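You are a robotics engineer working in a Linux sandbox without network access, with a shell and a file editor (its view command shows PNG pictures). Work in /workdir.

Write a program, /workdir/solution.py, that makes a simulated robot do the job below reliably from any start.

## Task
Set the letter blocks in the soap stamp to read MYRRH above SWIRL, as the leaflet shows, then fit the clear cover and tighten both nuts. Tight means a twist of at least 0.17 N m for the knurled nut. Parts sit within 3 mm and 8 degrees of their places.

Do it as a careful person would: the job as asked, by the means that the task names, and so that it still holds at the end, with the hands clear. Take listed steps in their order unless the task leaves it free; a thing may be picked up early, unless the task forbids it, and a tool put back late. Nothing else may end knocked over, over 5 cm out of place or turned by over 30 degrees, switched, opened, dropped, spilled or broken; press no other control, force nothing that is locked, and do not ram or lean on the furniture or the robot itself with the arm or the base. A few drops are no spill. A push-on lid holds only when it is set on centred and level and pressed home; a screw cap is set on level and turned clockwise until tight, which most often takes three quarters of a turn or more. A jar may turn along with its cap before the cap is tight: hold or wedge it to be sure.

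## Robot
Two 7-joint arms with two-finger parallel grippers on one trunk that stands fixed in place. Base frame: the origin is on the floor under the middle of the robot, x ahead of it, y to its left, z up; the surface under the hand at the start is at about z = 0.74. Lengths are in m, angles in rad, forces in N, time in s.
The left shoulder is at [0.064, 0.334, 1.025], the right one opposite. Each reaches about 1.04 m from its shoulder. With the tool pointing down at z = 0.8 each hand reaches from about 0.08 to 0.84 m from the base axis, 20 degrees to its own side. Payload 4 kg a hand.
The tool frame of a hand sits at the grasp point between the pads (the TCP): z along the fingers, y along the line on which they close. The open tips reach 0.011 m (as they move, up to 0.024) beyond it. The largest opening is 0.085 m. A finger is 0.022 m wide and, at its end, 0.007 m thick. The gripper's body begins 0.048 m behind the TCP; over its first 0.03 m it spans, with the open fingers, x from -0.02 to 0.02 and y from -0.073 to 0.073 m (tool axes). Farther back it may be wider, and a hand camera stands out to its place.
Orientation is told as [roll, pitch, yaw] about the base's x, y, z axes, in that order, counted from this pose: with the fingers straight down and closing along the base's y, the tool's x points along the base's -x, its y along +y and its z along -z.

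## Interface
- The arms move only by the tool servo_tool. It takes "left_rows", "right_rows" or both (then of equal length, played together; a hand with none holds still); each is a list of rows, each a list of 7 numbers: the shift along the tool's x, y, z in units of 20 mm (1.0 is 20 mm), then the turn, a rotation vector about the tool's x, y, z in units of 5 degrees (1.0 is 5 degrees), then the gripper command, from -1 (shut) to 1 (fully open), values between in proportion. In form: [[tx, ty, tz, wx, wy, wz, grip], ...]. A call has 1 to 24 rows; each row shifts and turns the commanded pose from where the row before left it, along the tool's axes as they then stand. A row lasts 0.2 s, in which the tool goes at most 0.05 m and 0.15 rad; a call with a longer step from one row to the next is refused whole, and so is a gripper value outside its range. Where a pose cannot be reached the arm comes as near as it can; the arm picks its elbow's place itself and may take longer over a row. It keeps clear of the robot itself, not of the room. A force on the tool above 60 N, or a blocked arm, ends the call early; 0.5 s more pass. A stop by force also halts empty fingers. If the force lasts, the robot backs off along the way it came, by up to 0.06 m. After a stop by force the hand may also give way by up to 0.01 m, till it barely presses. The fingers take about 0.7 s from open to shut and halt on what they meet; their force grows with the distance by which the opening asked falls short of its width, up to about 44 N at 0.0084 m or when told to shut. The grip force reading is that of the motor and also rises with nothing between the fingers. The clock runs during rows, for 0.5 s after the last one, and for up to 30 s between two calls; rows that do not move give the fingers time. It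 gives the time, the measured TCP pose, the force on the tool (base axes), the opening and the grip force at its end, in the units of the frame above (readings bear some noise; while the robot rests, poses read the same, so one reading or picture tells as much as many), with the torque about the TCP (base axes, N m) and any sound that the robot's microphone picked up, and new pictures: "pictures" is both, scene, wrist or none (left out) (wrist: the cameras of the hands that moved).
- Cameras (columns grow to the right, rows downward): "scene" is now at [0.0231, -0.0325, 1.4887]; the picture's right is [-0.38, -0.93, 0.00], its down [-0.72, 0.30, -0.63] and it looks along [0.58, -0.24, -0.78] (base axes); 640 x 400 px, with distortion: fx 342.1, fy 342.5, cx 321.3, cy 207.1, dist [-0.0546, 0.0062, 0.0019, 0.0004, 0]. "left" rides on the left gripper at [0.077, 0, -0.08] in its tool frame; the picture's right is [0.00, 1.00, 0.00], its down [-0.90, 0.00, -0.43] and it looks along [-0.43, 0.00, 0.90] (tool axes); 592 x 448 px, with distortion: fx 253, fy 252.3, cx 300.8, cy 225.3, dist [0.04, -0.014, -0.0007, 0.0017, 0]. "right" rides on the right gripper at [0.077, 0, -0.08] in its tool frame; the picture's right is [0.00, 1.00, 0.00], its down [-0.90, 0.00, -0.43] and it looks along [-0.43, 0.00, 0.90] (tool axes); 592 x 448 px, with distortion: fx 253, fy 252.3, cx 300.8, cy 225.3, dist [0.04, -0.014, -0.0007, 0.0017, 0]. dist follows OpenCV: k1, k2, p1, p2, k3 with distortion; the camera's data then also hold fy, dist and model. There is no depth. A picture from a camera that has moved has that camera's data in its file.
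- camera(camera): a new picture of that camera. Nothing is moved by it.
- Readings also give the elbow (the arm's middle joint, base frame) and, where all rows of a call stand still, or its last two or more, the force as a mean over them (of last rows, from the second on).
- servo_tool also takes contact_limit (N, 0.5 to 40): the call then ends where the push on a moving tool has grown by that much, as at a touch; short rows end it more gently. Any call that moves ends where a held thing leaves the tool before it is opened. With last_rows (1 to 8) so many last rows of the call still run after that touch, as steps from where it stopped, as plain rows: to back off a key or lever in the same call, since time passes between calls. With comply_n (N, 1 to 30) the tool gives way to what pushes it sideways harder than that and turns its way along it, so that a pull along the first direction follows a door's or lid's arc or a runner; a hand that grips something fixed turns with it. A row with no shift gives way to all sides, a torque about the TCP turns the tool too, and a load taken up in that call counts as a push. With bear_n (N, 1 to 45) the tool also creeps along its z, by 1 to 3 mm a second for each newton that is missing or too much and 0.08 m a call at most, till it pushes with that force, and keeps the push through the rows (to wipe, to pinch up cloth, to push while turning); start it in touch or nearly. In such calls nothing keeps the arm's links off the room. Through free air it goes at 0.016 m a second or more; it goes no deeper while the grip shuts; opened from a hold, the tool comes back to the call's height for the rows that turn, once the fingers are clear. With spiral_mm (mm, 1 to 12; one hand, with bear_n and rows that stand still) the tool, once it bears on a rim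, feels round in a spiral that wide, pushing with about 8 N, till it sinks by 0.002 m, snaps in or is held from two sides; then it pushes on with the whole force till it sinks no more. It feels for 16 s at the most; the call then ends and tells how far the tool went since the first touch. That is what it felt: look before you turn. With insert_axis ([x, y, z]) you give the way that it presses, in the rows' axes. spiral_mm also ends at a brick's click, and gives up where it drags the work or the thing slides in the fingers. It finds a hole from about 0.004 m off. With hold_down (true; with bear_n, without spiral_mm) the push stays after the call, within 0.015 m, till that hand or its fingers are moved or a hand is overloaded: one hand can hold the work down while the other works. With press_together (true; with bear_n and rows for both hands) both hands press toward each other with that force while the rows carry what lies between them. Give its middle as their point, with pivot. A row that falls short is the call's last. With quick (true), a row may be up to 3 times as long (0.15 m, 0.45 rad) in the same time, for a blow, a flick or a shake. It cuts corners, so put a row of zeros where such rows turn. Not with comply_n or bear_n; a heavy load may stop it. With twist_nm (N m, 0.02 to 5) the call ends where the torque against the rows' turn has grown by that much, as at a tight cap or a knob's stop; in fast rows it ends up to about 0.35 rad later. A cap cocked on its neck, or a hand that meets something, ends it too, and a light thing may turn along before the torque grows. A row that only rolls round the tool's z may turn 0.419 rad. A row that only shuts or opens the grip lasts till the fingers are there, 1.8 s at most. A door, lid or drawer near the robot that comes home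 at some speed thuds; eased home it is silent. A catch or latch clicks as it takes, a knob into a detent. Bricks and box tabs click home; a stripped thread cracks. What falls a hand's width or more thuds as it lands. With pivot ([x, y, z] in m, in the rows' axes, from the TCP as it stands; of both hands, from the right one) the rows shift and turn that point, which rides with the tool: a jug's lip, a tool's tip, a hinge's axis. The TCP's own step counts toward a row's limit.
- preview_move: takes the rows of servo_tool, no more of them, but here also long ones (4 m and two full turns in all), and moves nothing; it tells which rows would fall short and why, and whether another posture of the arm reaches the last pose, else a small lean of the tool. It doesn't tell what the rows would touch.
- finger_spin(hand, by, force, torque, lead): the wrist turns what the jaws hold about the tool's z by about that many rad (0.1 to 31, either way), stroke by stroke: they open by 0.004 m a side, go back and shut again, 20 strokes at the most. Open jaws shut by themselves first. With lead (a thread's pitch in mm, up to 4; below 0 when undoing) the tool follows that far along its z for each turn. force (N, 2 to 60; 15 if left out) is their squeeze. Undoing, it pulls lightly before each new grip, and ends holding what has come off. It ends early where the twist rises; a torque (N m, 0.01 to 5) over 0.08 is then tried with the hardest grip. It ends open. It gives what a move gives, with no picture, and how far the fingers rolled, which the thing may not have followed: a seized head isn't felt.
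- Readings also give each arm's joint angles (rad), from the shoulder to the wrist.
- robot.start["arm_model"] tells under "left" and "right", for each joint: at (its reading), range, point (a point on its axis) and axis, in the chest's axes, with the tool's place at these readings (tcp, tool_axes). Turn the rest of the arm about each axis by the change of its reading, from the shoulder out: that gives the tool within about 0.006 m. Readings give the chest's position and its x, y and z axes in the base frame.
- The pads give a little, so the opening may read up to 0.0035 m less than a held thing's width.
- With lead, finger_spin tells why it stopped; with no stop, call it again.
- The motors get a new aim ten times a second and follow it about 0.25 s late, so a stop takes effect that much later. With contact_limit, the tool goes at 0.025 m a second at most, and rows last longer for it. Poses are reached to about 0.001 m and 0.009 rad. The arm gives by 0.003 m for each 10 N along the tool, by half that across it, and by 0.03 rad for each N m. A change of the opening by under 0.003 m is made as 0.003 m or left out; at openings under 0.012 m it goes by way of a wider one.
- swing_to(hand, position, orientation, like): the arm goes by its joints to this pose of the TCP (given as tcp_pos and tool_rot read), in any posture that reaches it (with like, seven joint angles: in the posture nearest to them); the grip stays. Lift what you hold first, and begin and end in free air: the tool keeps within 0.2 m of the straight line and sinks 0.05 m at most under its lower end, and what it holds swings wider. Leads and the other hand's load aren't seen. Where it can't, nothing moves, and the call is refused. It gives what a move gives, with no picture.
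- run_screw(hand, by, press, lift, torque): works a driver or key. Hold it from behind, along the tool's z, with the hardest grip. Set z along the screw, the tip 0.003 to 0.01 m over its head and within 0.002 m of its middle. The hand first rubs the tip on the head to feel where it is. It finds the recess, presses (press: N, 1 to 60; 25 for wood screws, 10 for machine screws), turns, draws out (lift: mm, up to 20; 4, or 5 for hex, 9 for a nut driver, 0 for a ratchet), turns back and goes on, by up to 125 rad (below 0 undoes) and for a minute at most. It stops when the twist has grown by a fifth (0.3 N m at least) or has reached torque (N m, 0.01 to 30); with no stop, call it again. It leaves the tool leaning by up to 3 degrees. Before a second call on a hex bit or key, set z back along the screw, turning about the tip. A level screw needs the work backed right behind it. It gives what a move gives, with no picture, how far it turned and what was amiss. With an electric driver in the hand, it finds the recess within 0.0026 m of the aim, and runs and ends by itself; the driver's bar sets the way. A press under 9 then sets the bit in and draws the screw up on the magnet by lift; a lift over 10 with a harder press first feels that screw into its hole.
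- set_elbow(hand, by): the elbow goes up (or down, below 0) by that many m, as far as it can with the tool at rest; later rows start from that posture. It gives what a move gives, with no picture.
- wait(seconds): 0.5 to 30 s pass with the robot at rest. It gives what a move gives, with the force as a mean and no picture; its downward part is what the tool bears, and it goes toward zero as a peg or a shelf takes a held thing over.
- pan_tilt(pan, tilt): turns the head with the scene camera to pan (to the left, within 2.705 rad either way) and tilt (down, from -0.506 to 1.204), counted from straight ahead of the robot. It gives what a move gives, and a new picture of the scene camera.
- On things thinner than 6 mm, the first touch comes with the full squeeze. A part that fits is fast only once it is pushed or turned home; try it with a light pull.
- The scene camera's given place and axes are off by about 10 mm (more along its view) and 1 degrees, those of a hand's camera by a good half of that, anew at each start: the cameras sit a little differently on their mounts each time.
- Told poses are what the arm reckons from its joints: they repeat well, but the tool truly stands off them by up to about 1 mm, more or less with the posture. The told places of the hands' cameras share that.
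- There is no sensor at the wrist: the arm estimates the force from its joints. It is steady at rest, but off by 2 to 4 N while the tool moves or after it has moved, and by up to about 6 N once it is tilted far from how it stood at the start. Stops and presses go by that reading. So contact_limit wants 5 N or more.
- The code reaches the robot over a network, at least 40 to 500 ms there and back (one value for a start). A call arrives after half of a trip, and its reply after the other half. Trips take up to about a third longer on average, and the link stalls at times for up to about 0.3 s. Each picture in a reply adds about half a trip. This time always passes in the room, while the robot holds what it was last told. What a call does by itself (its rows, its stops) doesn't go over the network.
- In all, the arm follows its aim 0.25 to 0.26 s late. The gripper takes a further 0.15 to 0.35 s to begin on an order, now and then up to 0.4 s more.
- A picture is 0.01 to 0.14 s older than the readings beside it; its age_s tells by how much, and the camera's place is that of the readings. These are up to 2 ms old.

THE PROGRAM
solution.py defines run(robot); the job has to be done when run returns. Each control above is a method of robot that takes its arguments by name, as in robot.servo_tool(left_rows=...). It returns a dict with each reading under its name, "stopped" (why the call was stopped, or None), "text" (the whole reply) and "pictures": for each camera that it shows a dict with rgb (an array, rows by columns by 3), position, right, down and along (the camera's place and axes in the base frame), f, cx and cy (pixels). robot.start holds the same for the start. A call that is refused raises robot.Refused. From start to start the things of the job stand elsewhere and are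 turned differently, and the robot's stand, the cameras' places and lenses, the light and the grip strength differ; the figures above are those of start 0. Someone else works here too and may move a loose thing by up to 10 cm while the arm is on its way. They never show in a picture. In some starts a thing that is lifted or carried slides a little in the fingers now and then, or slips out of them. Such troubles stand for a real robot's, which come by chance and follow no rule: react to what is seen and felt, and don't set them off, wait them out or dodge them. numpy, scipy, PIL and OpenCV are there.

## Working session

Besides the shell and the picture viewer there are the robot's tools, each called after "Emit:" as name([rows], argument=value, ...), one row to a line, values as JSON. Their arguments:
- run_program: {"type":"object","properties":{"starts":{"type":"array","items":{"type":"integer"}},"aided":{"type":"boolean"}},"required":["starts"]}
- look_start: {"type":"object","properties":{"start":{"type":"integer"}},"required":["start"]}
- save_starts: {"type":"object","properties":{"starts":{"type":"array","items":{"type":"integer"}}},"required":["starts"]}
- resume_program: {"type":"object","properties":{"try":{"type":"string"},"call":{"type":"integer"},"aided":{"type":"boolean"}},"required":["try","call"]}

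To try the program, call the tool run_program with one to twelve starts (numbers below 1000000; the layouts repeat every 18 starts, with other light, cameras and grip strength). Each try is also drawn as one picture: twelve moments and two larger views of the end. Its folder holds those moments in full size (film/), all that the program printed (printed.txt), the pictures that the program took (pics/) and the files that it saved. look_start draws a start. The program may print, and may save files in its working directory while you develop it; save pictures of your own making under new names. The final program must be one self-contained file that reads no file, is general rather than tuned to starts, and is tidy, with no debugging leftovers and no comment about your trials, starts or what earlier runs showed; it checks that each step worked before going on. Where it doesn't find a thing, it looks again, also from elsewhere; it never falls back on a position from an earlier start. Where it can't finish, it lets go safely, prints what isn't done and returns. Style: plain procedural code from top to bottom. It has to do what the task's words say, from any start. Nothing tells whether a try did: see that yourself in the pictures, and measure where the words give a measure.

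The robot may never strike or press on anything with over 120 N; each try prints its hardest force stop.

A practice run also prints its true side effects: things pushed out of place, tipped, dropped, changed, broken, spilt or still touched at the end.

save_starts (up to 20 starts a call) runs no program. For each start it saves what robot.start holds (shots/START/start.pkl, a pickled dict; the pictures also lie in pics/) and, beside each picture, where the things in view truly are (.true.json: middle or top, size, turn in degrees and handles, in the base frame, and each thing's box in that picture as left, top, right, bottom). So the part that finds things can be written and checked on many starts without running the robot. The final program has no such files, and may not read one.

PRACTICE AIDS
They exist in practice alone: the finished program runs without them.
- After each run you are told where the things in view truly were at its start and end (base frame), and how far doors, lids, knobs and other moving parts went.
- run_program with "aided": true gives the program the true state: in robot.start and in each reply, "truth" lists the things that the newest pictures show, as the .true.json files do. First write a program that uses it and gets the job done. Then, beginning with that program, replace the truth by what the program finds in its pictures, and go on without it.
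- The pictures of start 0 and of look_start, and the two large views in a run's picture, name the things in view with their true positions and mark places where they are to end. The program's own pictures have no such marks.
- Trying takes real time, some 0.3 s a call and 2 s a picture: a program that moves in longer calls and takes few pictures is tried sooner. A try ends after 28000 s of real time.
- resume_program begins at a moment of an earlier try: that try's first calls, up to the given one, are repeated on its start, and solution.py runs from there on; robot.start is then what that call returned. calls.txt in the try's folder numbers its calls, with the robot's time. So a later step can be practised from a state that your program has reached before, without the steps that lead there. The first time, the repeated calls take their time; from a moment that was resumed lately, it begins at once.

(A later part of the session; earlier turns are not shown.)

View /workdir/dev/m.png

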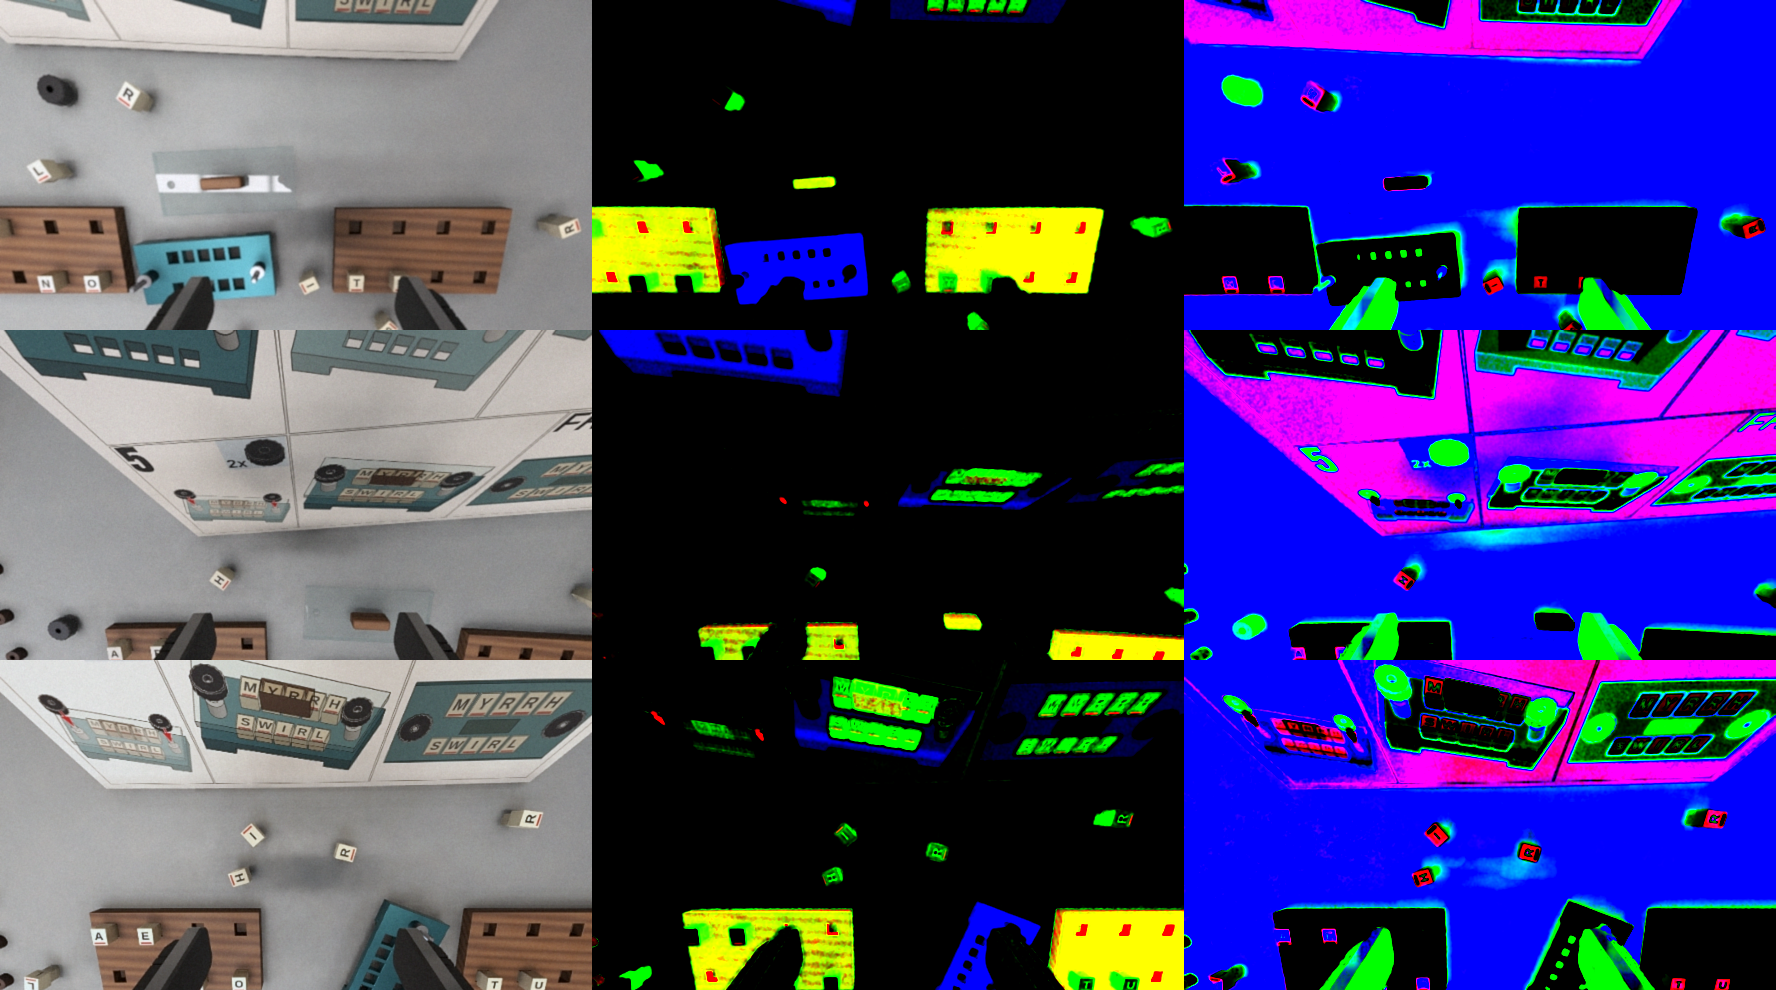

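```bash
cd /workdir && ls && ls src dev runs && cat src/p1.py
```

```text
dev
pics
runs
shots
solution.py
src
start0
dev:
base.py
base2.py
cal0.py
cal004.npy
cal1.py
data.py
dbg.py
e1.py
e10.py
e11.py
e12.py
e13.py
e14.py
e2.py
e3.py
e4.py
e5.py
e6.py
e7.py
e8.py
e9.py
hold.py
lay.py
lv.py
m.png
m1.py
m2.png
m2.py
m3.py
mont.py
scenes0.png
scenes1.png
scenes2.png
t1.py
t2.py
tab.py
vis.py

runs:
002_start4
003_start0
004_start0
005_start0
006_start0
007_start0
008_start0
009_start0
010_start0
011_start0
012_start0
013_start0
014_start0
015_start0
016_start0
017_start0
018_start0
019_start10
019_start13
019_start2
019_start4
019_start5

src:
p1.py
p2.py
p3.py
"""Sets the soap stamp to MYRRH above SWIRL, fits the clear cover and tightens both nuts.

The right hand does the work and looks with its own camera; the left hand steadies the stamp.
Lengths are in metres and angles in radians, unless a name or comment says millimetres.
A place is a pair (origin, rotation matrix) in the base frame.
"""
import itertools
import math
from types import SimpleNamespace

import cv2
import numpy as np
from scipy.ndimage import map_coordinates
from scipy.optimize import least_squares
from scipy.spatial import ConvexHull
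from scipy.spatial.transform import Rotation

MM = 0.001
UP = np.array([0.0, 0.0, 1.0])
TEXT = "MYRRHSWIRL"
TABLE = 0.74

# The stamp body: origin in the middle of its top face, x along the lines of text.
BODY_LENGTH, BODY_WIDTH, BODY_HEIGHT = 144 * MM, 70 * MM, 18 * MM
SOCKET_LENGTH, SOCKET_WIDTH = 12.4 * MM, 14.4 * MM
SOCKETS = np.array([[(i % 5 - 2) * 16.5, 18 if i < 5 else -18, 0] for i in range(10)]) * MM
STUDS = np.array([[-58, 0, 0], [58, 0, 0]]) * MM
COLLAR_HEIGHT, STUD_HEIGHT = 16 * MM, 37 * MM

# A letter block: origin in the middle of its lettered top, x along the line of text.
HEAD_LENGTH, HEAD_WIDTH, HEAD_HEIGHT, BLOCK_HEIGHT = 15 * MM, 18 * MM, 16 * MM, 28.5 * MM
SHANK_LENGTH, SHANK_WIDTH, SHANK_END = 11 * MM, 13 * MM, 27 * MM

# The cover: origin in the middle of the plate's top face, x along its length.
COVER_LENGTH, COVER_WIDTH, COVER_THICKNESS = 144 * MM, 66 * MM, 6 * MM
HANDLE_LENGTH, HANDLE_WIDTH, HANDLE_HEIGHT = 38 * MM, 12 * MM, 24 * MM

# A nut: origin in the middle of its top face.
NUT_RADIUS, NUT_HEIGHT, KNURL_HEIGHT, BOSS_RADIUS = 12.3 * MM, 16 * MM, 11 * MM, 7.5 * MM

LEAFLET_LEAN = math.radians(30)

FINGERS_DOWN = np.diag([-1.0, 1.0, -1.0])
FULL_OPENING = 0.085
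UPPER_ARM, FOREARM, WRIST_TO_TCP = 0.4208, 0.3143, 0.3095

state = SimpleNamespace()


class GiveUp(Exception):
    """The job cannot be finished."""


# ---------------------------------------------------------------- geometry

def about_z(angle):
    return Rotation.from_rotvec(angle * UP).as_matrix()


def about_y(angle):
    return Rotation.from_rotvec([0, angle, 0]).as_matrix()


def wrap(angle):
    return (angle + math.pi) % (2 * math.pi) - math.pi


def heading(vector):
    return math.atan2(vector[1], vector[0])


def flat_distance(a, b):
    return math.hypot(a[0] - b[0], a[1] - b[1])


def turn_between(first, second):
    return Rotation.from_matrix(second @ first.T).as_rotvec()


def to_base(place, points):
    return place[0] + np.asarray(points) @ place[1].T


def to_local(place, points):
    return (np.asarray(points) - place[0]) @ place[1]


def level_place(x, y, z, yaw):
    return np.array([x, y, z]), about_z(yaw)


def raised(place, height):
    return place[0] + height * UP, place[1]


def tool_frame(yaw, lean=0.0):
    """Fingers down with the camera behind them as seen along yaw; a lean above 0 lifts the camera."""
    return about_z(yaw) @ about_y(lean) @ FINGERS_DOWN


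def box(xs, ys, zs):
    return np.array(list(itertools.product(xs, ys, zs)), float)


def drum(radius, zs, sides=24):
    angles = np.arange(sides) * 2 * math.pi / sides
    return np.array([[radius * math.cos(a), radius * math.sin(a), z] for a in angles for z in zs])


# ---------------------------------------------------------------- the arms

def tool_place(hand="right"):
    rotation = Rotation.from_euler("xyz", state.reading[hand + "_tool_rot"]).as_matrix()
    return np.array(state.reading[hand + "_tcp_pos"]), rotation @ FINGERS_DOWN


def joints(hand):
    return np.array(state.reading[hand + "_joint angles"])


def opening(hand="right"):
    return state.reading[hand + "_width"]


def tip_reach(width):
    """How far the finger tips stand beyond the TCP at this opening."""
    return 0.0105 + math.sqrt(0.0571 ** 2 - (0.0376 - (FULL_OPENING - width) / 2) ** 2) - 0.0433


def shoulder(hand):
    return state.chest + state.arms[hand]["point"][1]


def forward_kinematics(hand, angles):
    """The tool's place, and a point on and the axis of each joint."""
    arm = state.arms[hand]
    turns = Rotation.from_rotvec(arm["axis"] * (angles - arm["at"])[:, None]).as_matrix()
    rotation, shift, points, axes = np.eye(3), state.chest, [], []
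    for turn, point, axis in zip(turns, arm["point"], arm["axis"]):
        points.append(shift + rotation @ point)
        axes.append(rotation @ axis)
        shift = shift + rotation @ (point - turn @ point)
        rotation = rotation @ turn
    place = shift + rotation @ arm["tcp"], rotation @ arm["tool_axes"].T
    return place, np.array(points), np.array(axes)


def inverse_kinematics(hand, place, swivel):
    """Elbow-up joint angles for the tool's place with joint 3 at swivel, or None."""
    wrist = place[0] - WRIST_TO_TCP * place[1][:, 2] - shoulder(hand)
    reach = np.linalg.norm(wrist)
    if not 0.24 < reach < UPPER_ARM + FOREARM - 0.008:
        return None
    bend = math.acos((reach ** 2 - UPPER_ARM ** 2 - FOREARM ** 2) / (2 * UPPER_ARM * FOREARM))
    tilt = math.acos(wrist[2] / reach) - math.atan2(FOREARM * math.sin(bend),
                                                    UPPER_ARM + FOREARM * math.cos(bend))
    azimuth = heading(wrist) if hand == "right" else -heading(wrist)
    angles = np.array([azimuth, tilt, 0, bend, 0, max(0.3, math.pi - tilt - bend), 0])
    reached, _, axes = forward_kinematics(hand, angles)
    angles[6] = turn_between(reached[1], place[1]) @ axes[6]
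    for _ in range(40):
        reached, points, axes = forward_kinematics(hand, angles)
        error = np.r_[place[0] - reached[0], turn_between(reached[1], place[1]), swivel - angles[2]]
        if np.abs(error).max() < 1e-4:
            return wrap(angles)
        jacobian = np.vstack([np.cross(axes, reached[0] - points).T, axes.T, np.eye(7)[2]])
        step = np.linalg.solve(jacobian.T @ jacobian + 1e-6 * np.eye(7), jacobian.T @ error)
        angles = angles + step * min(1.0, 0.4 / np.abs(step).max())
    return None


def posture_ok(hand, angles):
    """Within the joints' ranges, with the elbow up and not out toward the shelves at the side."""
    if angles is None:
        return False
    limits = state.arms[hand]["range"]
    margin = np.array([0.1, 0.1, 0.1, 0.06, 0.15, 0.1, 0.15])
    if (angles < limits[:, 0] + margin).any() or (angles > limits[:, 1] - margin).any():
        return False
    elbow = forward_kinematics(hand, angles)[1][3]
    return abs(elbow[1]) < 0.39 + 1.5 * max(0.0, elbow[0] - 0.3) and abs(angles[5]) > 0.15


def find_posture(hand, places):
    """Joint angles for the first of these places from which the others can be reached too."""
    for swivel in (0.3, 0.6, 0.0, 0.9, -0.3, 1.2):
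        first = inverse_kinematics(hand, places[0], swivel)
        if not posture_ok(hand, first):
            continue
        others = (inverse_kinematics(hand, place, swivel) for place in places[1:])
        if all(posture_ok(hand, q) and np.abs(q - first).max() < 1.0 for q in others):
            return first
    return None


def take_reading(reply):
    state.reading = {**state.reading, **reply}
    return reply


def servo(hand, rows, **options):
    rows = [[float(value) for value in row] for row in rows]
    return take_reading(state.robot.servo_tool(**{hand + "_rows": rows}, **options))


def still_row(hand):
    return [0, 0, 0, 0, 0, 0, state.grip[hand]]


def set_opening(width, hand="right"):
    state.grip[hand] = min(1.0, 2 * width / FULL_OPENING - 1)
    servo(hand, [still_row(hand)])


def glide(place, hand="right", step=0.03, **options):
    """Moves the tool on a straight line. True if it got there without being stopped."""
    start, rotation = state.aim[hand]
    shift = place[0] - start
    turn = Rotation.from_matrix(rotation.T @ place[1]).as_rotvec()
    count = max(1, math.ceil(np.linalg.norm(shift) / step), math.ceil(np.linalg.norm(turn) / 0.12))
    rows = []
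    for _ in range(count):
        rows.append([*(rotation.T @ shift / count / 0.02), *(np.degrees(turn / count) / 5), state.grip[hand]])
        rotation = rotation @ Rotation.from_rotvec(turn / count).as_matrix()
    for first in range(0, count, 24):
        stopped = servo(hand, rows[first:first + 24], **options)["stopped"]
        if stopped:
            position, rotation = tool_place(hand)
            if "on the row's line" in stopped and shift.any():
                position = start + shift * ((position - start) @ shift) / (shift @ shift)
                rotation = place[1] if np.linalg.norm(turn) < 0.02 else rotation
            state.aim[hand] = position, rotation
            return False
    state.aim[hand] = place
    return True


def swing(hand, place, angles):
    """Goes by the joints to this place and posture. True if the tool got there."""
    orientation = Rotation.from_matrix(place[1] @ FINGERS_DOWN).as_euler("xyz")
    try:
        reply = state.robot.swing_to(hand=hand, position=place[0].tolist(),
                                     orientation=orientation.tolist(), like=angles.tolist())
    except state.robot.Refused as refusal:
        print("swing refused:", refusal)
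        return False
    take_reading(reply)
    arrived = np.linalg.norm(tool_place(hand)[0] - place[0]) < 0.004 and not reply["stopped"]
    state.aim[hand] = place if arrived else tool_place(hand)
    return arrived


def begin(robot):
    start = robot.start
    state.robot, state.reading = robot, dict(start)
    state.chest = np.array(start["chest position"])
    state.arms = {hand: {key: np.array(value, float) for key, value in arm.items()}
                  for hand, arm in start["arm_model"].items()}
    state.aim = {hand: tool_place(hand) for hand in ("left", "right")}
    state.grip = {"left": 1.0, "right": 1.0}
    state.mount_error, state.calibrated = np.zeros(6), False
    state.leaflets = []
```

```bash
cd /workdir && cat src/p2.py
```

```text
# ---------------------------------------------------------------- pictures

def aim_view(view, mount_error):
    """The view with the camera where it truly sits, given its error on the mount."""
    position, axes = view["told"]
    turn = Rotation.from_rotvec(mount_error[3:]).as_matrix()
    return {**view, "position": position + axes @ mount_error[:3], "axes": axes @ turn}


def make_view(picture, tool, width):
    """A picture with its camera, scaled so that the bare table is 1 in each colour."""
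    told_axes = np.stack([picture["right"], picture["down"], picture["along"]], 1)
    view = aim_view({"rgb": picture["rgb"].astype(np.float32), "tool": tool, "opening": width,
                     "told": (np.array(picture["position"]), Rotation.from_matrix(told_axes).as_matrix()),
                     "focal": np.array([picture["f"], picture["fy"]]),
                     "centre": np.array([picture["cx"], picture["cy"]]),
                     "dist": np.array(picture["dist"], float)}, state.mount_error)
    pixels = project(view, plane_grid(0.24, 0.42, 0.004) + [0.55, -0.3, TABLE]).reshape(-1, 2)
    pixels = pixels[in_picture(view, pixels)].astype(int)
    colours = view["rgb"][pixels[:, 1], pixels[:, 0]] if len(pixels) > 200 else view["rgb"].reshape(-1, 3)
    light = colours.mean(1)
    grey = (np.ptp(colours, axis=1) < 0.25 * light) & (light > 0.5 * np.percentile(light, 80))
    view["rgb"] /= np.median(colours[grey] if grey.any() else colours, axis=0).clip(1)
    return view


def look():
    picture = state.robot.camera(camera="right")["pictures"]["right"]
    return make_view(picture, tool_place(), opening())


def project(view, points):
    local = (np.asarray(points) - view["position"]) @ view["axes"]
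    depth = np.maximum(local[..., 2], 0.005)
    x, y = local[..., 0] / depth, local[..., 1] / depth
    k1, k2, p1, p2, k3 = view["dist"]
    r2 = np.minimum(x * x + y * y, 3.0)
    radial = 1 + r2 * (k1 + r2 * (k2 + r2 * k3))
    bent = np.stack([x * radial + 2 * p1 * x * y + p2 * (r2 + 2 * x * x),
                     y * radial + 2 * p2 * x * y + p1 * (r2 + 2 * y * y)], -1)
    return bent * view["focal"] + view["centre"]


def on_level(view, pixel, z):
    """Where the ray through this pixel meets the level z."""
    bent = (np.asarray(pixel, float) - view["centre"]) / view["focal"]
    straight = cv2.undistortPoints(bent.reshape(1, 1, 2), np.eye(3), view["dist"]).ravel()
    ray = view["axes"] @ np.r_[straight, 1.0]
    return view["position"] + ray * (z - view["position"][2]) / min(ray[2], -0.05)


def in_picture(view, pixels, margin=2):
    rows, columns = view["rgb"].shape[:2]
    return ((pixels >= margin) & (pixels <= np.array([columns, rows]) - 1 - margin)).all(-1)


def sample(image, pixels):
    return map_coordinates(image, [pixels[..., 1], pixels[..., 0]], order=1, mode="nearest")


def plane_grid(half_length, half_width, cell):
    """Points of the local x-y plane, as the pixels of a picture with x to the right and y up."""
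    columns, rows = round(half_length / cell), round(half_width / cell)
    x, y = np.meshgrid(np.arange(-columns, columns + 1), np.arange(rows, -rows - 1, -1))
    return np.stack([x, y, 0 * x], -1) * cell


def rectify(view, image, points):
    pixels = project(view, points).astype(np.float32)
    return cv2.remap(image, pixels[..., 0], pixels[..., 1], cv2.INTER_LINEAR)


def smooth(image, sigma):
    return cv2.GaussianBlur(image.astype(np.float32), (0, 0), sigma)


def tealness(view):
    red, green, blue = cv2.split(view["rgb"])
    return smooth((green + blue) / 2 - red, 0.7)


def materials(view):
    """For each material, how much each pixel looks like it, from 0 to 1."""
    if "materials" not in view:
        red, green, blue = cv2.split(smooth(view["rgb"], 0.8))
        light = (red + green + blue) / 3
        warm, ruddy = (red - blue) / (light + 0.1), (red - green) / (light + 0.1)
        view["materials"] = {
            "teal": ramp(-warm, 0.15, 0.35) * ramp(light, 0.1, 0.2),
            "wood": ramp(ruddy, 0.12, 0.3) * ramp(warm, 0.2, 0.4),
            "cream": ramp(warm - 1.2 * ruddy, 0.03, 0.09) * ramp(warm, 0.07, 0.15) * ramp(light, 0.2, 0.3),
            "dark": ramp(-light / cv2.dilate(smooth(light, 4), np.ones((41, 41), np.uint8)).clip(0.3, 1.1),
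                         -0.8, -0.55) * ramp(-np.abs(warm), -0.22, -0.12),
            "paper": ramp(light, 1.0, 1.2) * ramp(warm, 0.01, 0.04) * ramp(-warm, -0.2, -0.14),
            "table": ramp(-np.abs(warm), -0.1, -0.06) * ramp(light, 0.45, 0.6)}
    return view["materials"]


def ramp(values, low, high):
    return ((values - low) / (high - low)).clip(0, 1)


def finger_solids(width):
    """Convex pieces, in the tool frame, that enclose the fingers."""
    tip, inner = tip_reach(width), width / 2
    pad = box((-0.0115, 0.0115), (inner, inner + 0.009), (tip - 0.038, tip))
    link = np.vstack([box((-0.016, 0.016), (inner, inner + 0.024), (tip - 0.05, tip - 0.033)),
                      box((-0.02, 0.02), (0.003, 0.075), (-0.06,))])
    return [pad, link, pad * [1, -1, 1], link * [1, -1, 1]]


def solids_mask(view, solids, grow=0):
    """The pixels that these convex solids cover."""
    mask = np.zeros(view["rgb"].shape[:2], np.uint8)
    for solid in solids:
        corners = np.round(project(view, solid).clip(-3000, 3000) * 8).astype(np.int32)
        cv2.fillConvexPoly(mask, cv2.convexHull(corners), 1, shift=3)
    return cv2.dilate(mask, np.ones((2 * grow + 1,) * 2, np.uint8))


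def hidden_mask(view, solids=()):
    """The pixels behind the fingers or behind these solids."""
    fingers = [to_base(view["tool"], solid) for solid in finger_solids(view["opening"])]
    return solids_mask(view, fingers, 4) | solids_mask(view, solids, 2)


# ---------------------------------------------------------------- fitting outlines to edges

def polygon_marks(corners, spacing, gap=0.0):
    """Points along a closed polygon, gap away from its corners, and its direction at each."""
    points, directions = [], []
    for first, second in zip(corners, np.roll(corners, -1, axis=0)):
        length = np.linalg.norm(second - first)
        count = max(1, round((length - 2 * gap) / spacing))
        along = gap + (np.arange(count) + 0.5) / count * (length - 2 * gap)
        points.append(first + along[:, None] * (second - first) / length)
        directions.append(np.tile((second - first) / length, (count, 1)))
    return np.vstack(points), np.vstack(directions)


def rectangle(length, width):
    return np.array([[1, 1, 0], [-1, 1, 0], [-1, -1, 0], [1, -1, 0]]) * [length / 2, width / 2, 0]


def join_marks(marks):
    return tuple(np.vstack(part) for part in zip(*marks))


def find_edges(view, image, place, marks, reach, hidden, least_step):
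    """For each visible mark, the steepest rise toward its left within reach pixels.

    Gives the marks that have one, its pixel and the normal there, and how many were visible.
    """
    points, directions = marks
    pixels = project(view, to_base(place, points))
    tangents = project(view, to_base(place, points + 1e-4 * directions)) - pixels
    normals = tangents[:, ::-1] * [1, -1] / np.linalg.norm(tangents, axis=1, keepdims=True).clip(1e-9)
    visible = in_picture(view, pixels, reach + 2) & (sample(hidden, pixels) == 0)
    offsets = np.arange(-reach - 0.75, reach + 0.76, 0.25)
    profiles = sample(image, pixels[:, None] + offsets[:, None] * normals[:, None])
    slopes = profiles[:, 6:] - profiles[:, :-6]
    best = slopes.argmax(1)
    found = visible & (best > 0) & (best < slopes.shape[1] - 1) & (slopes.max(1) > least_step)
    near = np.abs(np.arange(slopes.shape[1]) - best[:, None]) <= 4
    weights = (slopes - 0.7 * slopes.max(1, keepdims=True)).clip(0) * near + 1e-12
    shifts = weights @ offsets[3:-3] / weights.sum(1)
    seen = pixels + shifts[:, None] * normals
    return (points[found], seen[found], normals[found]), int(visible.sum())


def edge_errors(view, place, edges):
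    points, seen, normals = edges
    return ((project(view, to_base(place, points)) - seen) * normals).sum(1)


def solve(errors, guess, scale=0.4):
    return least_squares(errors, guess, loss="soft_l1", f_scale=scale, x_scale="jac", max_nfev=30).x


# ---------------------------------------------------------------- the stamp body

def block_solids(place):
    head = box((-HEAD_LENGTH / 2, HEAD_LENGTH / 2), (-HEAD_WIDTH / 2, HEAD_WIDTH / 2), (0, -HEAD_HEIGHT))
    shank = box((-SHANK_LENGTH / 2, SHANK_LENGTH / 2), (-SHANK_WIDTH / 2, SHANK_WIDTH / 2),
                (-HEAD_HEIGHT, -SHANK_END))
    return [to_base(place, head), to_base(place, shank)]


def seat_place(body, slot):
    return to_base(body, SOCKETS[slot] + HEAD_HEIGHT * UP), body[1]


def body_marks(filled):
    socket = rectangle(SOCKET_LENGTH, SOCKET_WIDTH)[::-1]
    marks = [polygon_marks(socket + SOCKETS[slot], 2.5 * MM, 1.5 * MM) for slot in range(10) if slot not in filled]
    return join_marks(marks + [polygon_marks(rectangle(BODY_LENGTH, BODY_WIDTH), 3 * MM, 3 * MM)])


def body_solids(body, filled):
    """What stands up from the body's top face."""
    solids = [block_solids(seat_place(body, slot))[0] for slot in filled]
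    for stud in STUDS:
        solids.append(to_base(body, stud + drum(7.5 * MM, (0, COLLAR_HEIGHT), 12)))
        solids.append(to_base(body, stud + drum(3 * MM, (COLLAR_HEIGHT, STUD_HEIGHT), 8)))
    return solids


def fit_body(view, guess, filled=(), others=(), free_height=False, reaches=(5, 3, 2, 1.5)):
    """Refines the body's place on its edges. Gives the place, the share that fits, and the edges."""
    teal, marks = tealness(view), body_marks(filled)
    values = np.r_[guess[0], heading(guess[1][:, 0])]
    height_weight = 1.0 if free_height else 1e5
    for reach in reaches:
        body = level_place(*values)
        hidden = hidden_mask(view, body_solids(body, filled) + list(others))
        edges, visible = find_edges(view, teal, body, marks, reach, hidden, 0.02)
        if len(edges[0]) < 30:
            return guess, 0.0, edges
        values = solve(lambda v: np.r_[edge_errors(view, level_place(*v), edges),
                                       height_weight * (v[2] - guess[0][2])], values)
    body = level_place(*values)
    return body, (np.abs(edge_errors(view, body, edges)) < 0.8).sum() / visible, edges
```

```bash
cd /workdir && cat src/p3.py && cat dev/data.py dev/dbg.py dev/lv.py dev/e14.py dev/lay.py
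```

```text
# ---------------------------------------------------------------- matching shapes

def peak_offset(before, peak, after):
    """Where a parabola through three evenly spaced values peaks, from the middle one."""
    bend = before - 2 * peak + after
    return float(np.clip((before - after) / (2 * bend), -0.5, 0.5)) if bend < 0 else 0.0


def best_match(view, image, pattern, guess, reach, turns, cell):
    """Shifts and turns a pattern on its level. Gives the best correlation and the place for it.

    pattern(place) draws the thing as seen from above in its own axes, with pixels of size cell.
    """
    results = []
    for turn in turns:
        place = guess[0], about_z(turn) @ guess[1]
        drawing = pattern(place)
        steps = round(reach / cell)
        grid = plane_grid((drawing.shape[1] // 2 + steps) * cell, (drawing.shape[0] // 2 + steps) * cell, cell)
        scores = cv2.matchTemplate(rectify(view, image, to_base(place, grid)), drawing, cv2.TM_CCOEFF_NORMED)
        row, column = np.unravel_index(scores.argmax(), scores.shape)
        padded = np.pad(scores, 1, mode="reflect")
        x = column - steps + peak_offset(*padded[row + 1, column:column + 3])
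        y = steps - row - peak_offset(*padded[row:row + 3, column + 1])
        results.append((float(scores.max()), to_base(place, [x * cell, y * cell, 0])))
    scores = [score for score, _ in results]
    best = int(np.argmax(scores))
    between = peak_offset(*scores[best - 1:best + 2]) if 0 < best < len(turns) - 1 else 0.0
    turn = np.interp(best + between, range(len(turns)), turns)
    return scores[best], (results[best][1], about_z(turn) @ guess[1])


def silhouette(view, place, parts, half_length, half_width, cell):
    """Convex parts, each with its shade, drawn where the camera sees them on the level of place."""
    canvas = np.zeros(plane_grid(half_length, half_width, cell).shape[:2], np.uint8)
    middle = np.array(canvas.shape[::-1]) // 2
    eye = to_local(place, view["position"])
    for solid, shade in parts:
        rays = to_local(place, solid) - eye
        flat = eye[:2] - rays[:, :2] * eye[2] / np.minimum(rays[:, 2:], -0.01)
        corners = np.round((flat * [1, -1] / cell + middle) * 16).astype(np.int32)
        cv2.fillConvexPoly(canvas, cv2.convexHull(corners), 255 * shade, cv2.LINE_AA, 4)
    return smooth(canvas / 255, 1.0)


def patches(view, material, level, least_area, most_area):
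    """The middles, on this level, of the patches of a material that have such an area."""
    cell = 1.5 * MM
    below = np.r_[on_level(view, view["centre"] - [0, 60], level)[:2], level]
    half = min(0.32, 1.3 * (view["position"][2] - level))
    grid = plane_grid(half, half, cell) + below
    image = materials(view)[material] * (1 - hidden_mask(view))
    mask = (rectify(view, image, grid) > 0.5).astype(np.uint8)
    mask = cv2.morphologyEx(cv2.morphologyEx(mask, cv2.MORPH_CLOSE, np.ones((3, 3), np.uint8)),
                            cv2.MORPH_OPEN, np.ones((3, 3), np.uint8))
    _, _, stats, middles = cv2.connectedComponentsWithStats(mask)
    found = [grid[round(y), round(x)] for (x, y), area in zip(middles[1:], stats[1:, 4] * cell ** 2)
             if least_area < area < most_area]
    return [point for point in found if not behind_leaflet(view, point)]


def fully_seen(view, solids):
    """Whether these solids lie within the picture, and not behind the fingers."""
    inside = in_picture(view, project(view, np.vstack(solids))).all()
    return inside and not (solids_mask(view, solids) & hidden_mask(view)).any()


# ---------------------------------------------------------------- the leaflets

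def paper_rim(view):
    """Points of the table's level along the lower rim of the paper that hangs into the picture."""
    paper = cv2.morphologyEx((materials(view)["paper"] > 0.5).astype(np.uint8), cv2.MORPH_CLOSE,
                             np.ones((7, 7), np.uint8))
    _, labels, stats, _ = cv2.connectedComponentsWithStats(paper)
    paper = np.isin(labels, 1 + np.flatnonzero((stats[1:, 1] < 3) & (stats[1:, 4] > 400)))
    rim = [on_level(view, (column, np.flatnonzero(paper[:, column])[-1] + 1), TABLE)
           for column in range(0, paper.shape[1], 2) if paper[:, column].any()]
    return [point for point in rim if abs(point[1] - view["position"][1]) < 0.27]


def find_leaflets(views):
    """Each leaflet as the place of the middle of its foot, with x outward, and its half length."""
    points, leaflets = np.array([point for view in views for point in paper_rim(view)]), []
    while len(points) > 12:
        lines = []
        for angle in np.radians(np.arange(-12, 12.1, 0.5)):
            depths = points @ about_z(angle)[:, 0]
            near = np.abs(depths[:, None] - depths) < 3 * MM
            lines.append((near.sum(1).max(), angle, near[near.sum(1).argmax()]))
        _, angle, on_line = max(lines, key=lambda line: line[0])
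        local = points @ about_z(angle)
        along = np.sort(local[on_line, 1])
        run = max(np.split(along, np.flatnonzero(np.diff(along) > 0.05) + 1), key=len)
        if len(run) < 12 or run[-1] - run[0] < 0.03:
            break
        middle = about_z(angle) @ [np.median(local[on_line, 0]), (run[0] + run[-1]) / 2, TABLE]
        leaflets.append(((middle, about_z(angle)), (run[-1] - run[0]) / 2))
        points = points[(local[:, 1] < run[0] - 0.09) | (local[:, 1] > run[-1] + 0.09)]
    return leaflets


def leaflet_clearance(points):
    """How far each point stays from the leaning leaflets; below 0 it lies behind one."""
    clearance = np.ones(len(points))
    for foot, half_length in state.leaflets:
        x, y, z = to_local(foot, points).T
        ahead = z * math.sin(LEAFLET_LEAN) - x * math.cos(LEAFLET_LEAN)
        clearance = np.minimum(clearance, np.maximum(ahead, np.abs(y) - half_length))
    return clearance


def behind_leaflet(view, point):
    """Whether the ray to this point meets a leaflet, so that what it shows is only printed."""
    ray = (point - view["position"]) * (view["position"][2] - TABLE) / (view["position"][2] - point[2])
    return (leaflet_clearance(view["position"] + np.linspace(0, 1, 30)[:, None] * ray) < 0).any()


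# ---------------------------------------------------------------- finding the body, and the camera by it

def body_parts(body, filled):
    slab = box((-BODY_LENGTH / 2, BODY_LENGTH / 2), (-BODY_WIDTH / 2, BODY_WIDTH / 2), (0, -0.012))
    sockets = [rectangle(SOCKET_LENGTH, SOCKET_WIDTH) + socket for socket in SOCKETS]
    return ([(to_base(body, slab), 1)] + [(to_base(body, socket), 0) for socket in sockets]
            + [(solid, 0) for solid in body_solids(body, filled)])


def match_body(view, guess, filled, reach, turns, others=()):
    """Looks for the body around a guess. Gives its place, the share of its edges that fit, and these."""
    teal = materials(view)["teal"]
    for cell, reach, turns in ((2 * MM, reach, turns), (1 * MM, 4 * MM, np.radians(np.arange(-6, 7, 2)))):
        _, guess = best_match(view, teal, lambda place: silhouette(
            view, place, body_parts(place, filled), 0.088, 0.052, cell), guess, reach, turns, cell)
    return fit_body(view, guess, filled, others, free_height=not state.calibrated)


def find_body(views, filled):
    """The body's place in the view that shows it best, or None."""
    best, most = None, 90
    for view in views:
        for point in patches(view, "teal", TABLE + BODY_HEIGHT, 0.003, 0.02):
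            body, share, edges = match_body(view, (point, np.eye(3)), filled, 0.02, np.radians(np.arange(0, 180, 8)))
            if share > 0.4 and share * len(edges[0]) > most:
                best, most = body, share * len(edges[0])
    return best


def calibrate(views, body):
    """The camera's error on its mount and the body's place that best explain these views of it."""
    fits = [match_body(view, body, (), 0.02, np.radians(np.arange(-9, 10, 3))) for view in views]
    seen = [(view, edges) for view, (_, share, edges) in zip(views, fits) if share > 0.5]
    if len(seen) < 3:
        return None

    def errors(values):
        place = level_place(*values[6:])
        parts = [edge_errors(aim_view(view, values[:6]), place, edges) for view, edges in seen]
        return np.concatenate(parts + [values[:3] / 0.006, values[3:6] / 0.01,
                                       [(values[8] - TABLE - BODY_HEIGHT) / 0.0003]])

    values = solve(errors, np.r_[state.mount_error, body[0], heading(body[1][:, 0])], scale=1.0)
    return values[:6], level_place(*values[6:]), float(np.median(np.abs(errors(values))))


import sys, json, glob, pickle, time, types
sys.path.insert(0, '/workdir/dev'); from lv import *
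import os
src = ''.join(open(f).read() for f in sorted(glob.glob('/workdir/src/p*.py')))
S = types.ModuleType('S'); open('/tmp/S_src.py', 'w').write(src); exec(compile(src, '/tmp/S_src.py', 'exec'), S.__dict__)
class Rb: pass
def init(k=0):
    r = Rb(); r.start = pickle.load(open(f'/workdir/shots/{k % 18}/start.pkl', 'rb')); S.begin(r)
def load(run):
    init(int(run.split('start')[1]))
    L = json.load(open(f'/workdir/runs/{run}/log.json'))
    files = sorted(glob.glob(f'/workdir/runs/{run}/pics/*_right.png'))[1:]
    views = []
    for f, e in zip(files, L['log']):
        v = S.make_view(pic(f), (np.array(e['tool'][0]), np.array(e['tool'][1])), e['w']); v['tag'] = e['tag']; v['file'] = f; views.append(v)
    return views, L['things']
RUNS = sorted(os.path.basename(p) for p in glob.glob('/workdir/runs/*') if os.path.exists(p + '/log.json'))
def calibrated(run):
    views, T = load(run)
    me, z, leaf = pickle.load(open(f'/workdir/runs/{run}/cal.pkl', 'rb'))
    S.state.mount_error, S.state.calibrated, S.state.leaflets = me, True, leaf
    return [S.aim_view(v, me) for v in views], T
def txt(r): print('   |', ' / '.join(l for l in r['text'].split('\n') if not l.startswith(('left_','right_','chest','head','clock','right joints','left joints'))))
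def show(tag='', hand='right'):
    r = state.reading
    print(tag, 't', r['clock'], 'p', r[hand+'_tcp_pos'], 'rot', r[hand+'_tool_rot'], 'F', r[hand+'_wrist_force'], 'T', r[hand+'_torque'], 'w', r[hand+'_width'], 'gf', r[hand+'_grasp_force'])
def sw(place, hand='right'):
    q = find_posture(hand, [place])
    if q is None: print('no posture', place[0]); return False
    return swing(hand, place, q)
import sys, json, glob, numpy as np, cv2
from PIL import Image
sys.path.insert(0, '/workdir')
def pic(path):
    d = json.load(open(path[:-4] + '.json'))
    d['rgb'] = np.array(Image.open(path).convert('RGB'))
    return d
def view_of(S, path, width=0.037):
    d = pic(path)
    A = np.stack([d['right'], d['down'], d['along']], 1)
    C = np.array([[0, 1, 0], [-0.9, 0, -0.43], [-0.43, 0, 0.9]]).T
    C = S.Rotation.from_matrix(C).as_matrix()
    R = S.Rotation.from_matrix(A @ C.T).as_matrix()
    tool = (np.array(d['position']) - R @ [0.077, 0, -0.08], R)
    return S.make_view(d, tool, width)
def run(robot):
    import json
    begin(robot)
    T = {}
    def shot(tag):
        r = robot.camera(camera='right'); th = r['truth']; th = th['things'] if isinstance(th, dict) else th
        for t in th: T[(t['name'], tuple(t['centre']))] = t
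        log.append(dict(tag=tag, tool=[tool_place()[0].tolist(), tool_place()[1].tolist()], w=opening(), truth=th))
    log = []
    sw((np.array([0.38, 0.3, 1.05]), tool_frame(0.2)), 'left')
    for x, lean, ys in ((0.44, 0.0, (-0.57, -0.32, -0.07)), (0.58, 0.0, (-0.07, -0.32, -0.59)), (0.72, 0.22, (-0.59, -0.33, -0.07))):
        for y in ys:
            sw((np.array([x, y, 0.92]), tool_frame(np.pi, lean))); shot('survey')
    b = [t for t in T.values() if t['name'] == 'stamp body'][0]
    c = np.r_[b['centre'][:2], 0.758]
    az = heading(c - shoulder('right')) + np.pi
    for dy, lean, h in ((0, 0, 0.09), (1.6, 0, 0.09), (-1.6, 0, 0.09), (0, 0.45, 0.11)):
        R = tool_frame(az + dy, lean); sw((c - h * R[:, 2], R)); shot('cal')
    set_opening(0.028)
    for t in sorted(T.values(), key=lambda t: t['centre'][1]):
        if t['name'] in ('knurled nut', 'stamp cover') or (t['name'].endswith('block') and t['name'][7] in 'myrhswil'):
            c = np.r_[t['centre'][:2], 0.7685]; az = heading(c - shoulder('right')) + np.pi
            for lean in (0, 0.2, 0.4):
                R = tool_frame(az, lean); p = (c - 0.075 * R[:, 2], R)
                if find_posture('right', [p]) is not None: sw(p); shot(t['name']); break
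    json.dump(dict(log=log, things=list(T.values())), open('log.json', 'w'))
import json, glob, numpy as np
def things(k):
    out = {}
    for f in sorted(glob.glob(f'/workdir/shots/{k}/pics/*.true.json')):
        for t in json.load(open(f))['things']:
            out[(t['name'], tuple(t['centre']))] = t
    return list(out.values())
def outline(t, n=30):
    a = np.radians(t['yaw']); R = np.array([[np.cos(a), -np.sin(a)], [np.sin(a), np.cos(a)]])
    s = np.linspace(-1, 1, n); o = np.ones(n)
    p = np.r_[np.c_[s, o], np.c_[s, -o], np.c_[o, s], np.c_[-o, s]] * np.array(t['size'][:2]) / 2
    return p @ R.T + t['centre'][:2]
if __name__ == '__main__':
    names = set()
    for k in range(18):
        T = things(k); names |= {t['name'] for t in T}
        b = [t for t in T if t['name'] == 'stamp body'][0]
        racks = [t for t in T if t['name'] == 'letter holder']
        gap = lambda a, c: np.linalg.norm(outline(a)[:, None] - outline(c)[None], axis=2).min()
        s = np.array([0.064, 0.334]) - b['centre'][:2]
        th = abs((np.degrees(np.arctan2(s[1], s[0])) - b['yaw'] + 90) % 180 - 90)
        job = [t for t in T if t['name'] in ('knurled nut', 'stamp cover') or (t['name'].endswith('block') and t['name'][7] in 'myrhswil')]
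        print(k, b['centre'][:2], b['yaw'], 'D', round(np.linalg.norm(s), 2), 'theta', round(th), 'rackgap', [round(gap(b, r) * 1e3) for r in racks], 'thinggap', min(round(gap(b, r) * 1e3) for r in job), 'job-rack', min(round(gap(j, r) * 1e3) for r in racks for j in job), 'job-job', min(round(gap(j, r) * 1e3) for r in job for j in job if j is not r), [r['centre'][:2] for r in racks][:1], 'xmin', min(j['centre'][0] for j in job))
    print(racks[0]); print(names)
```

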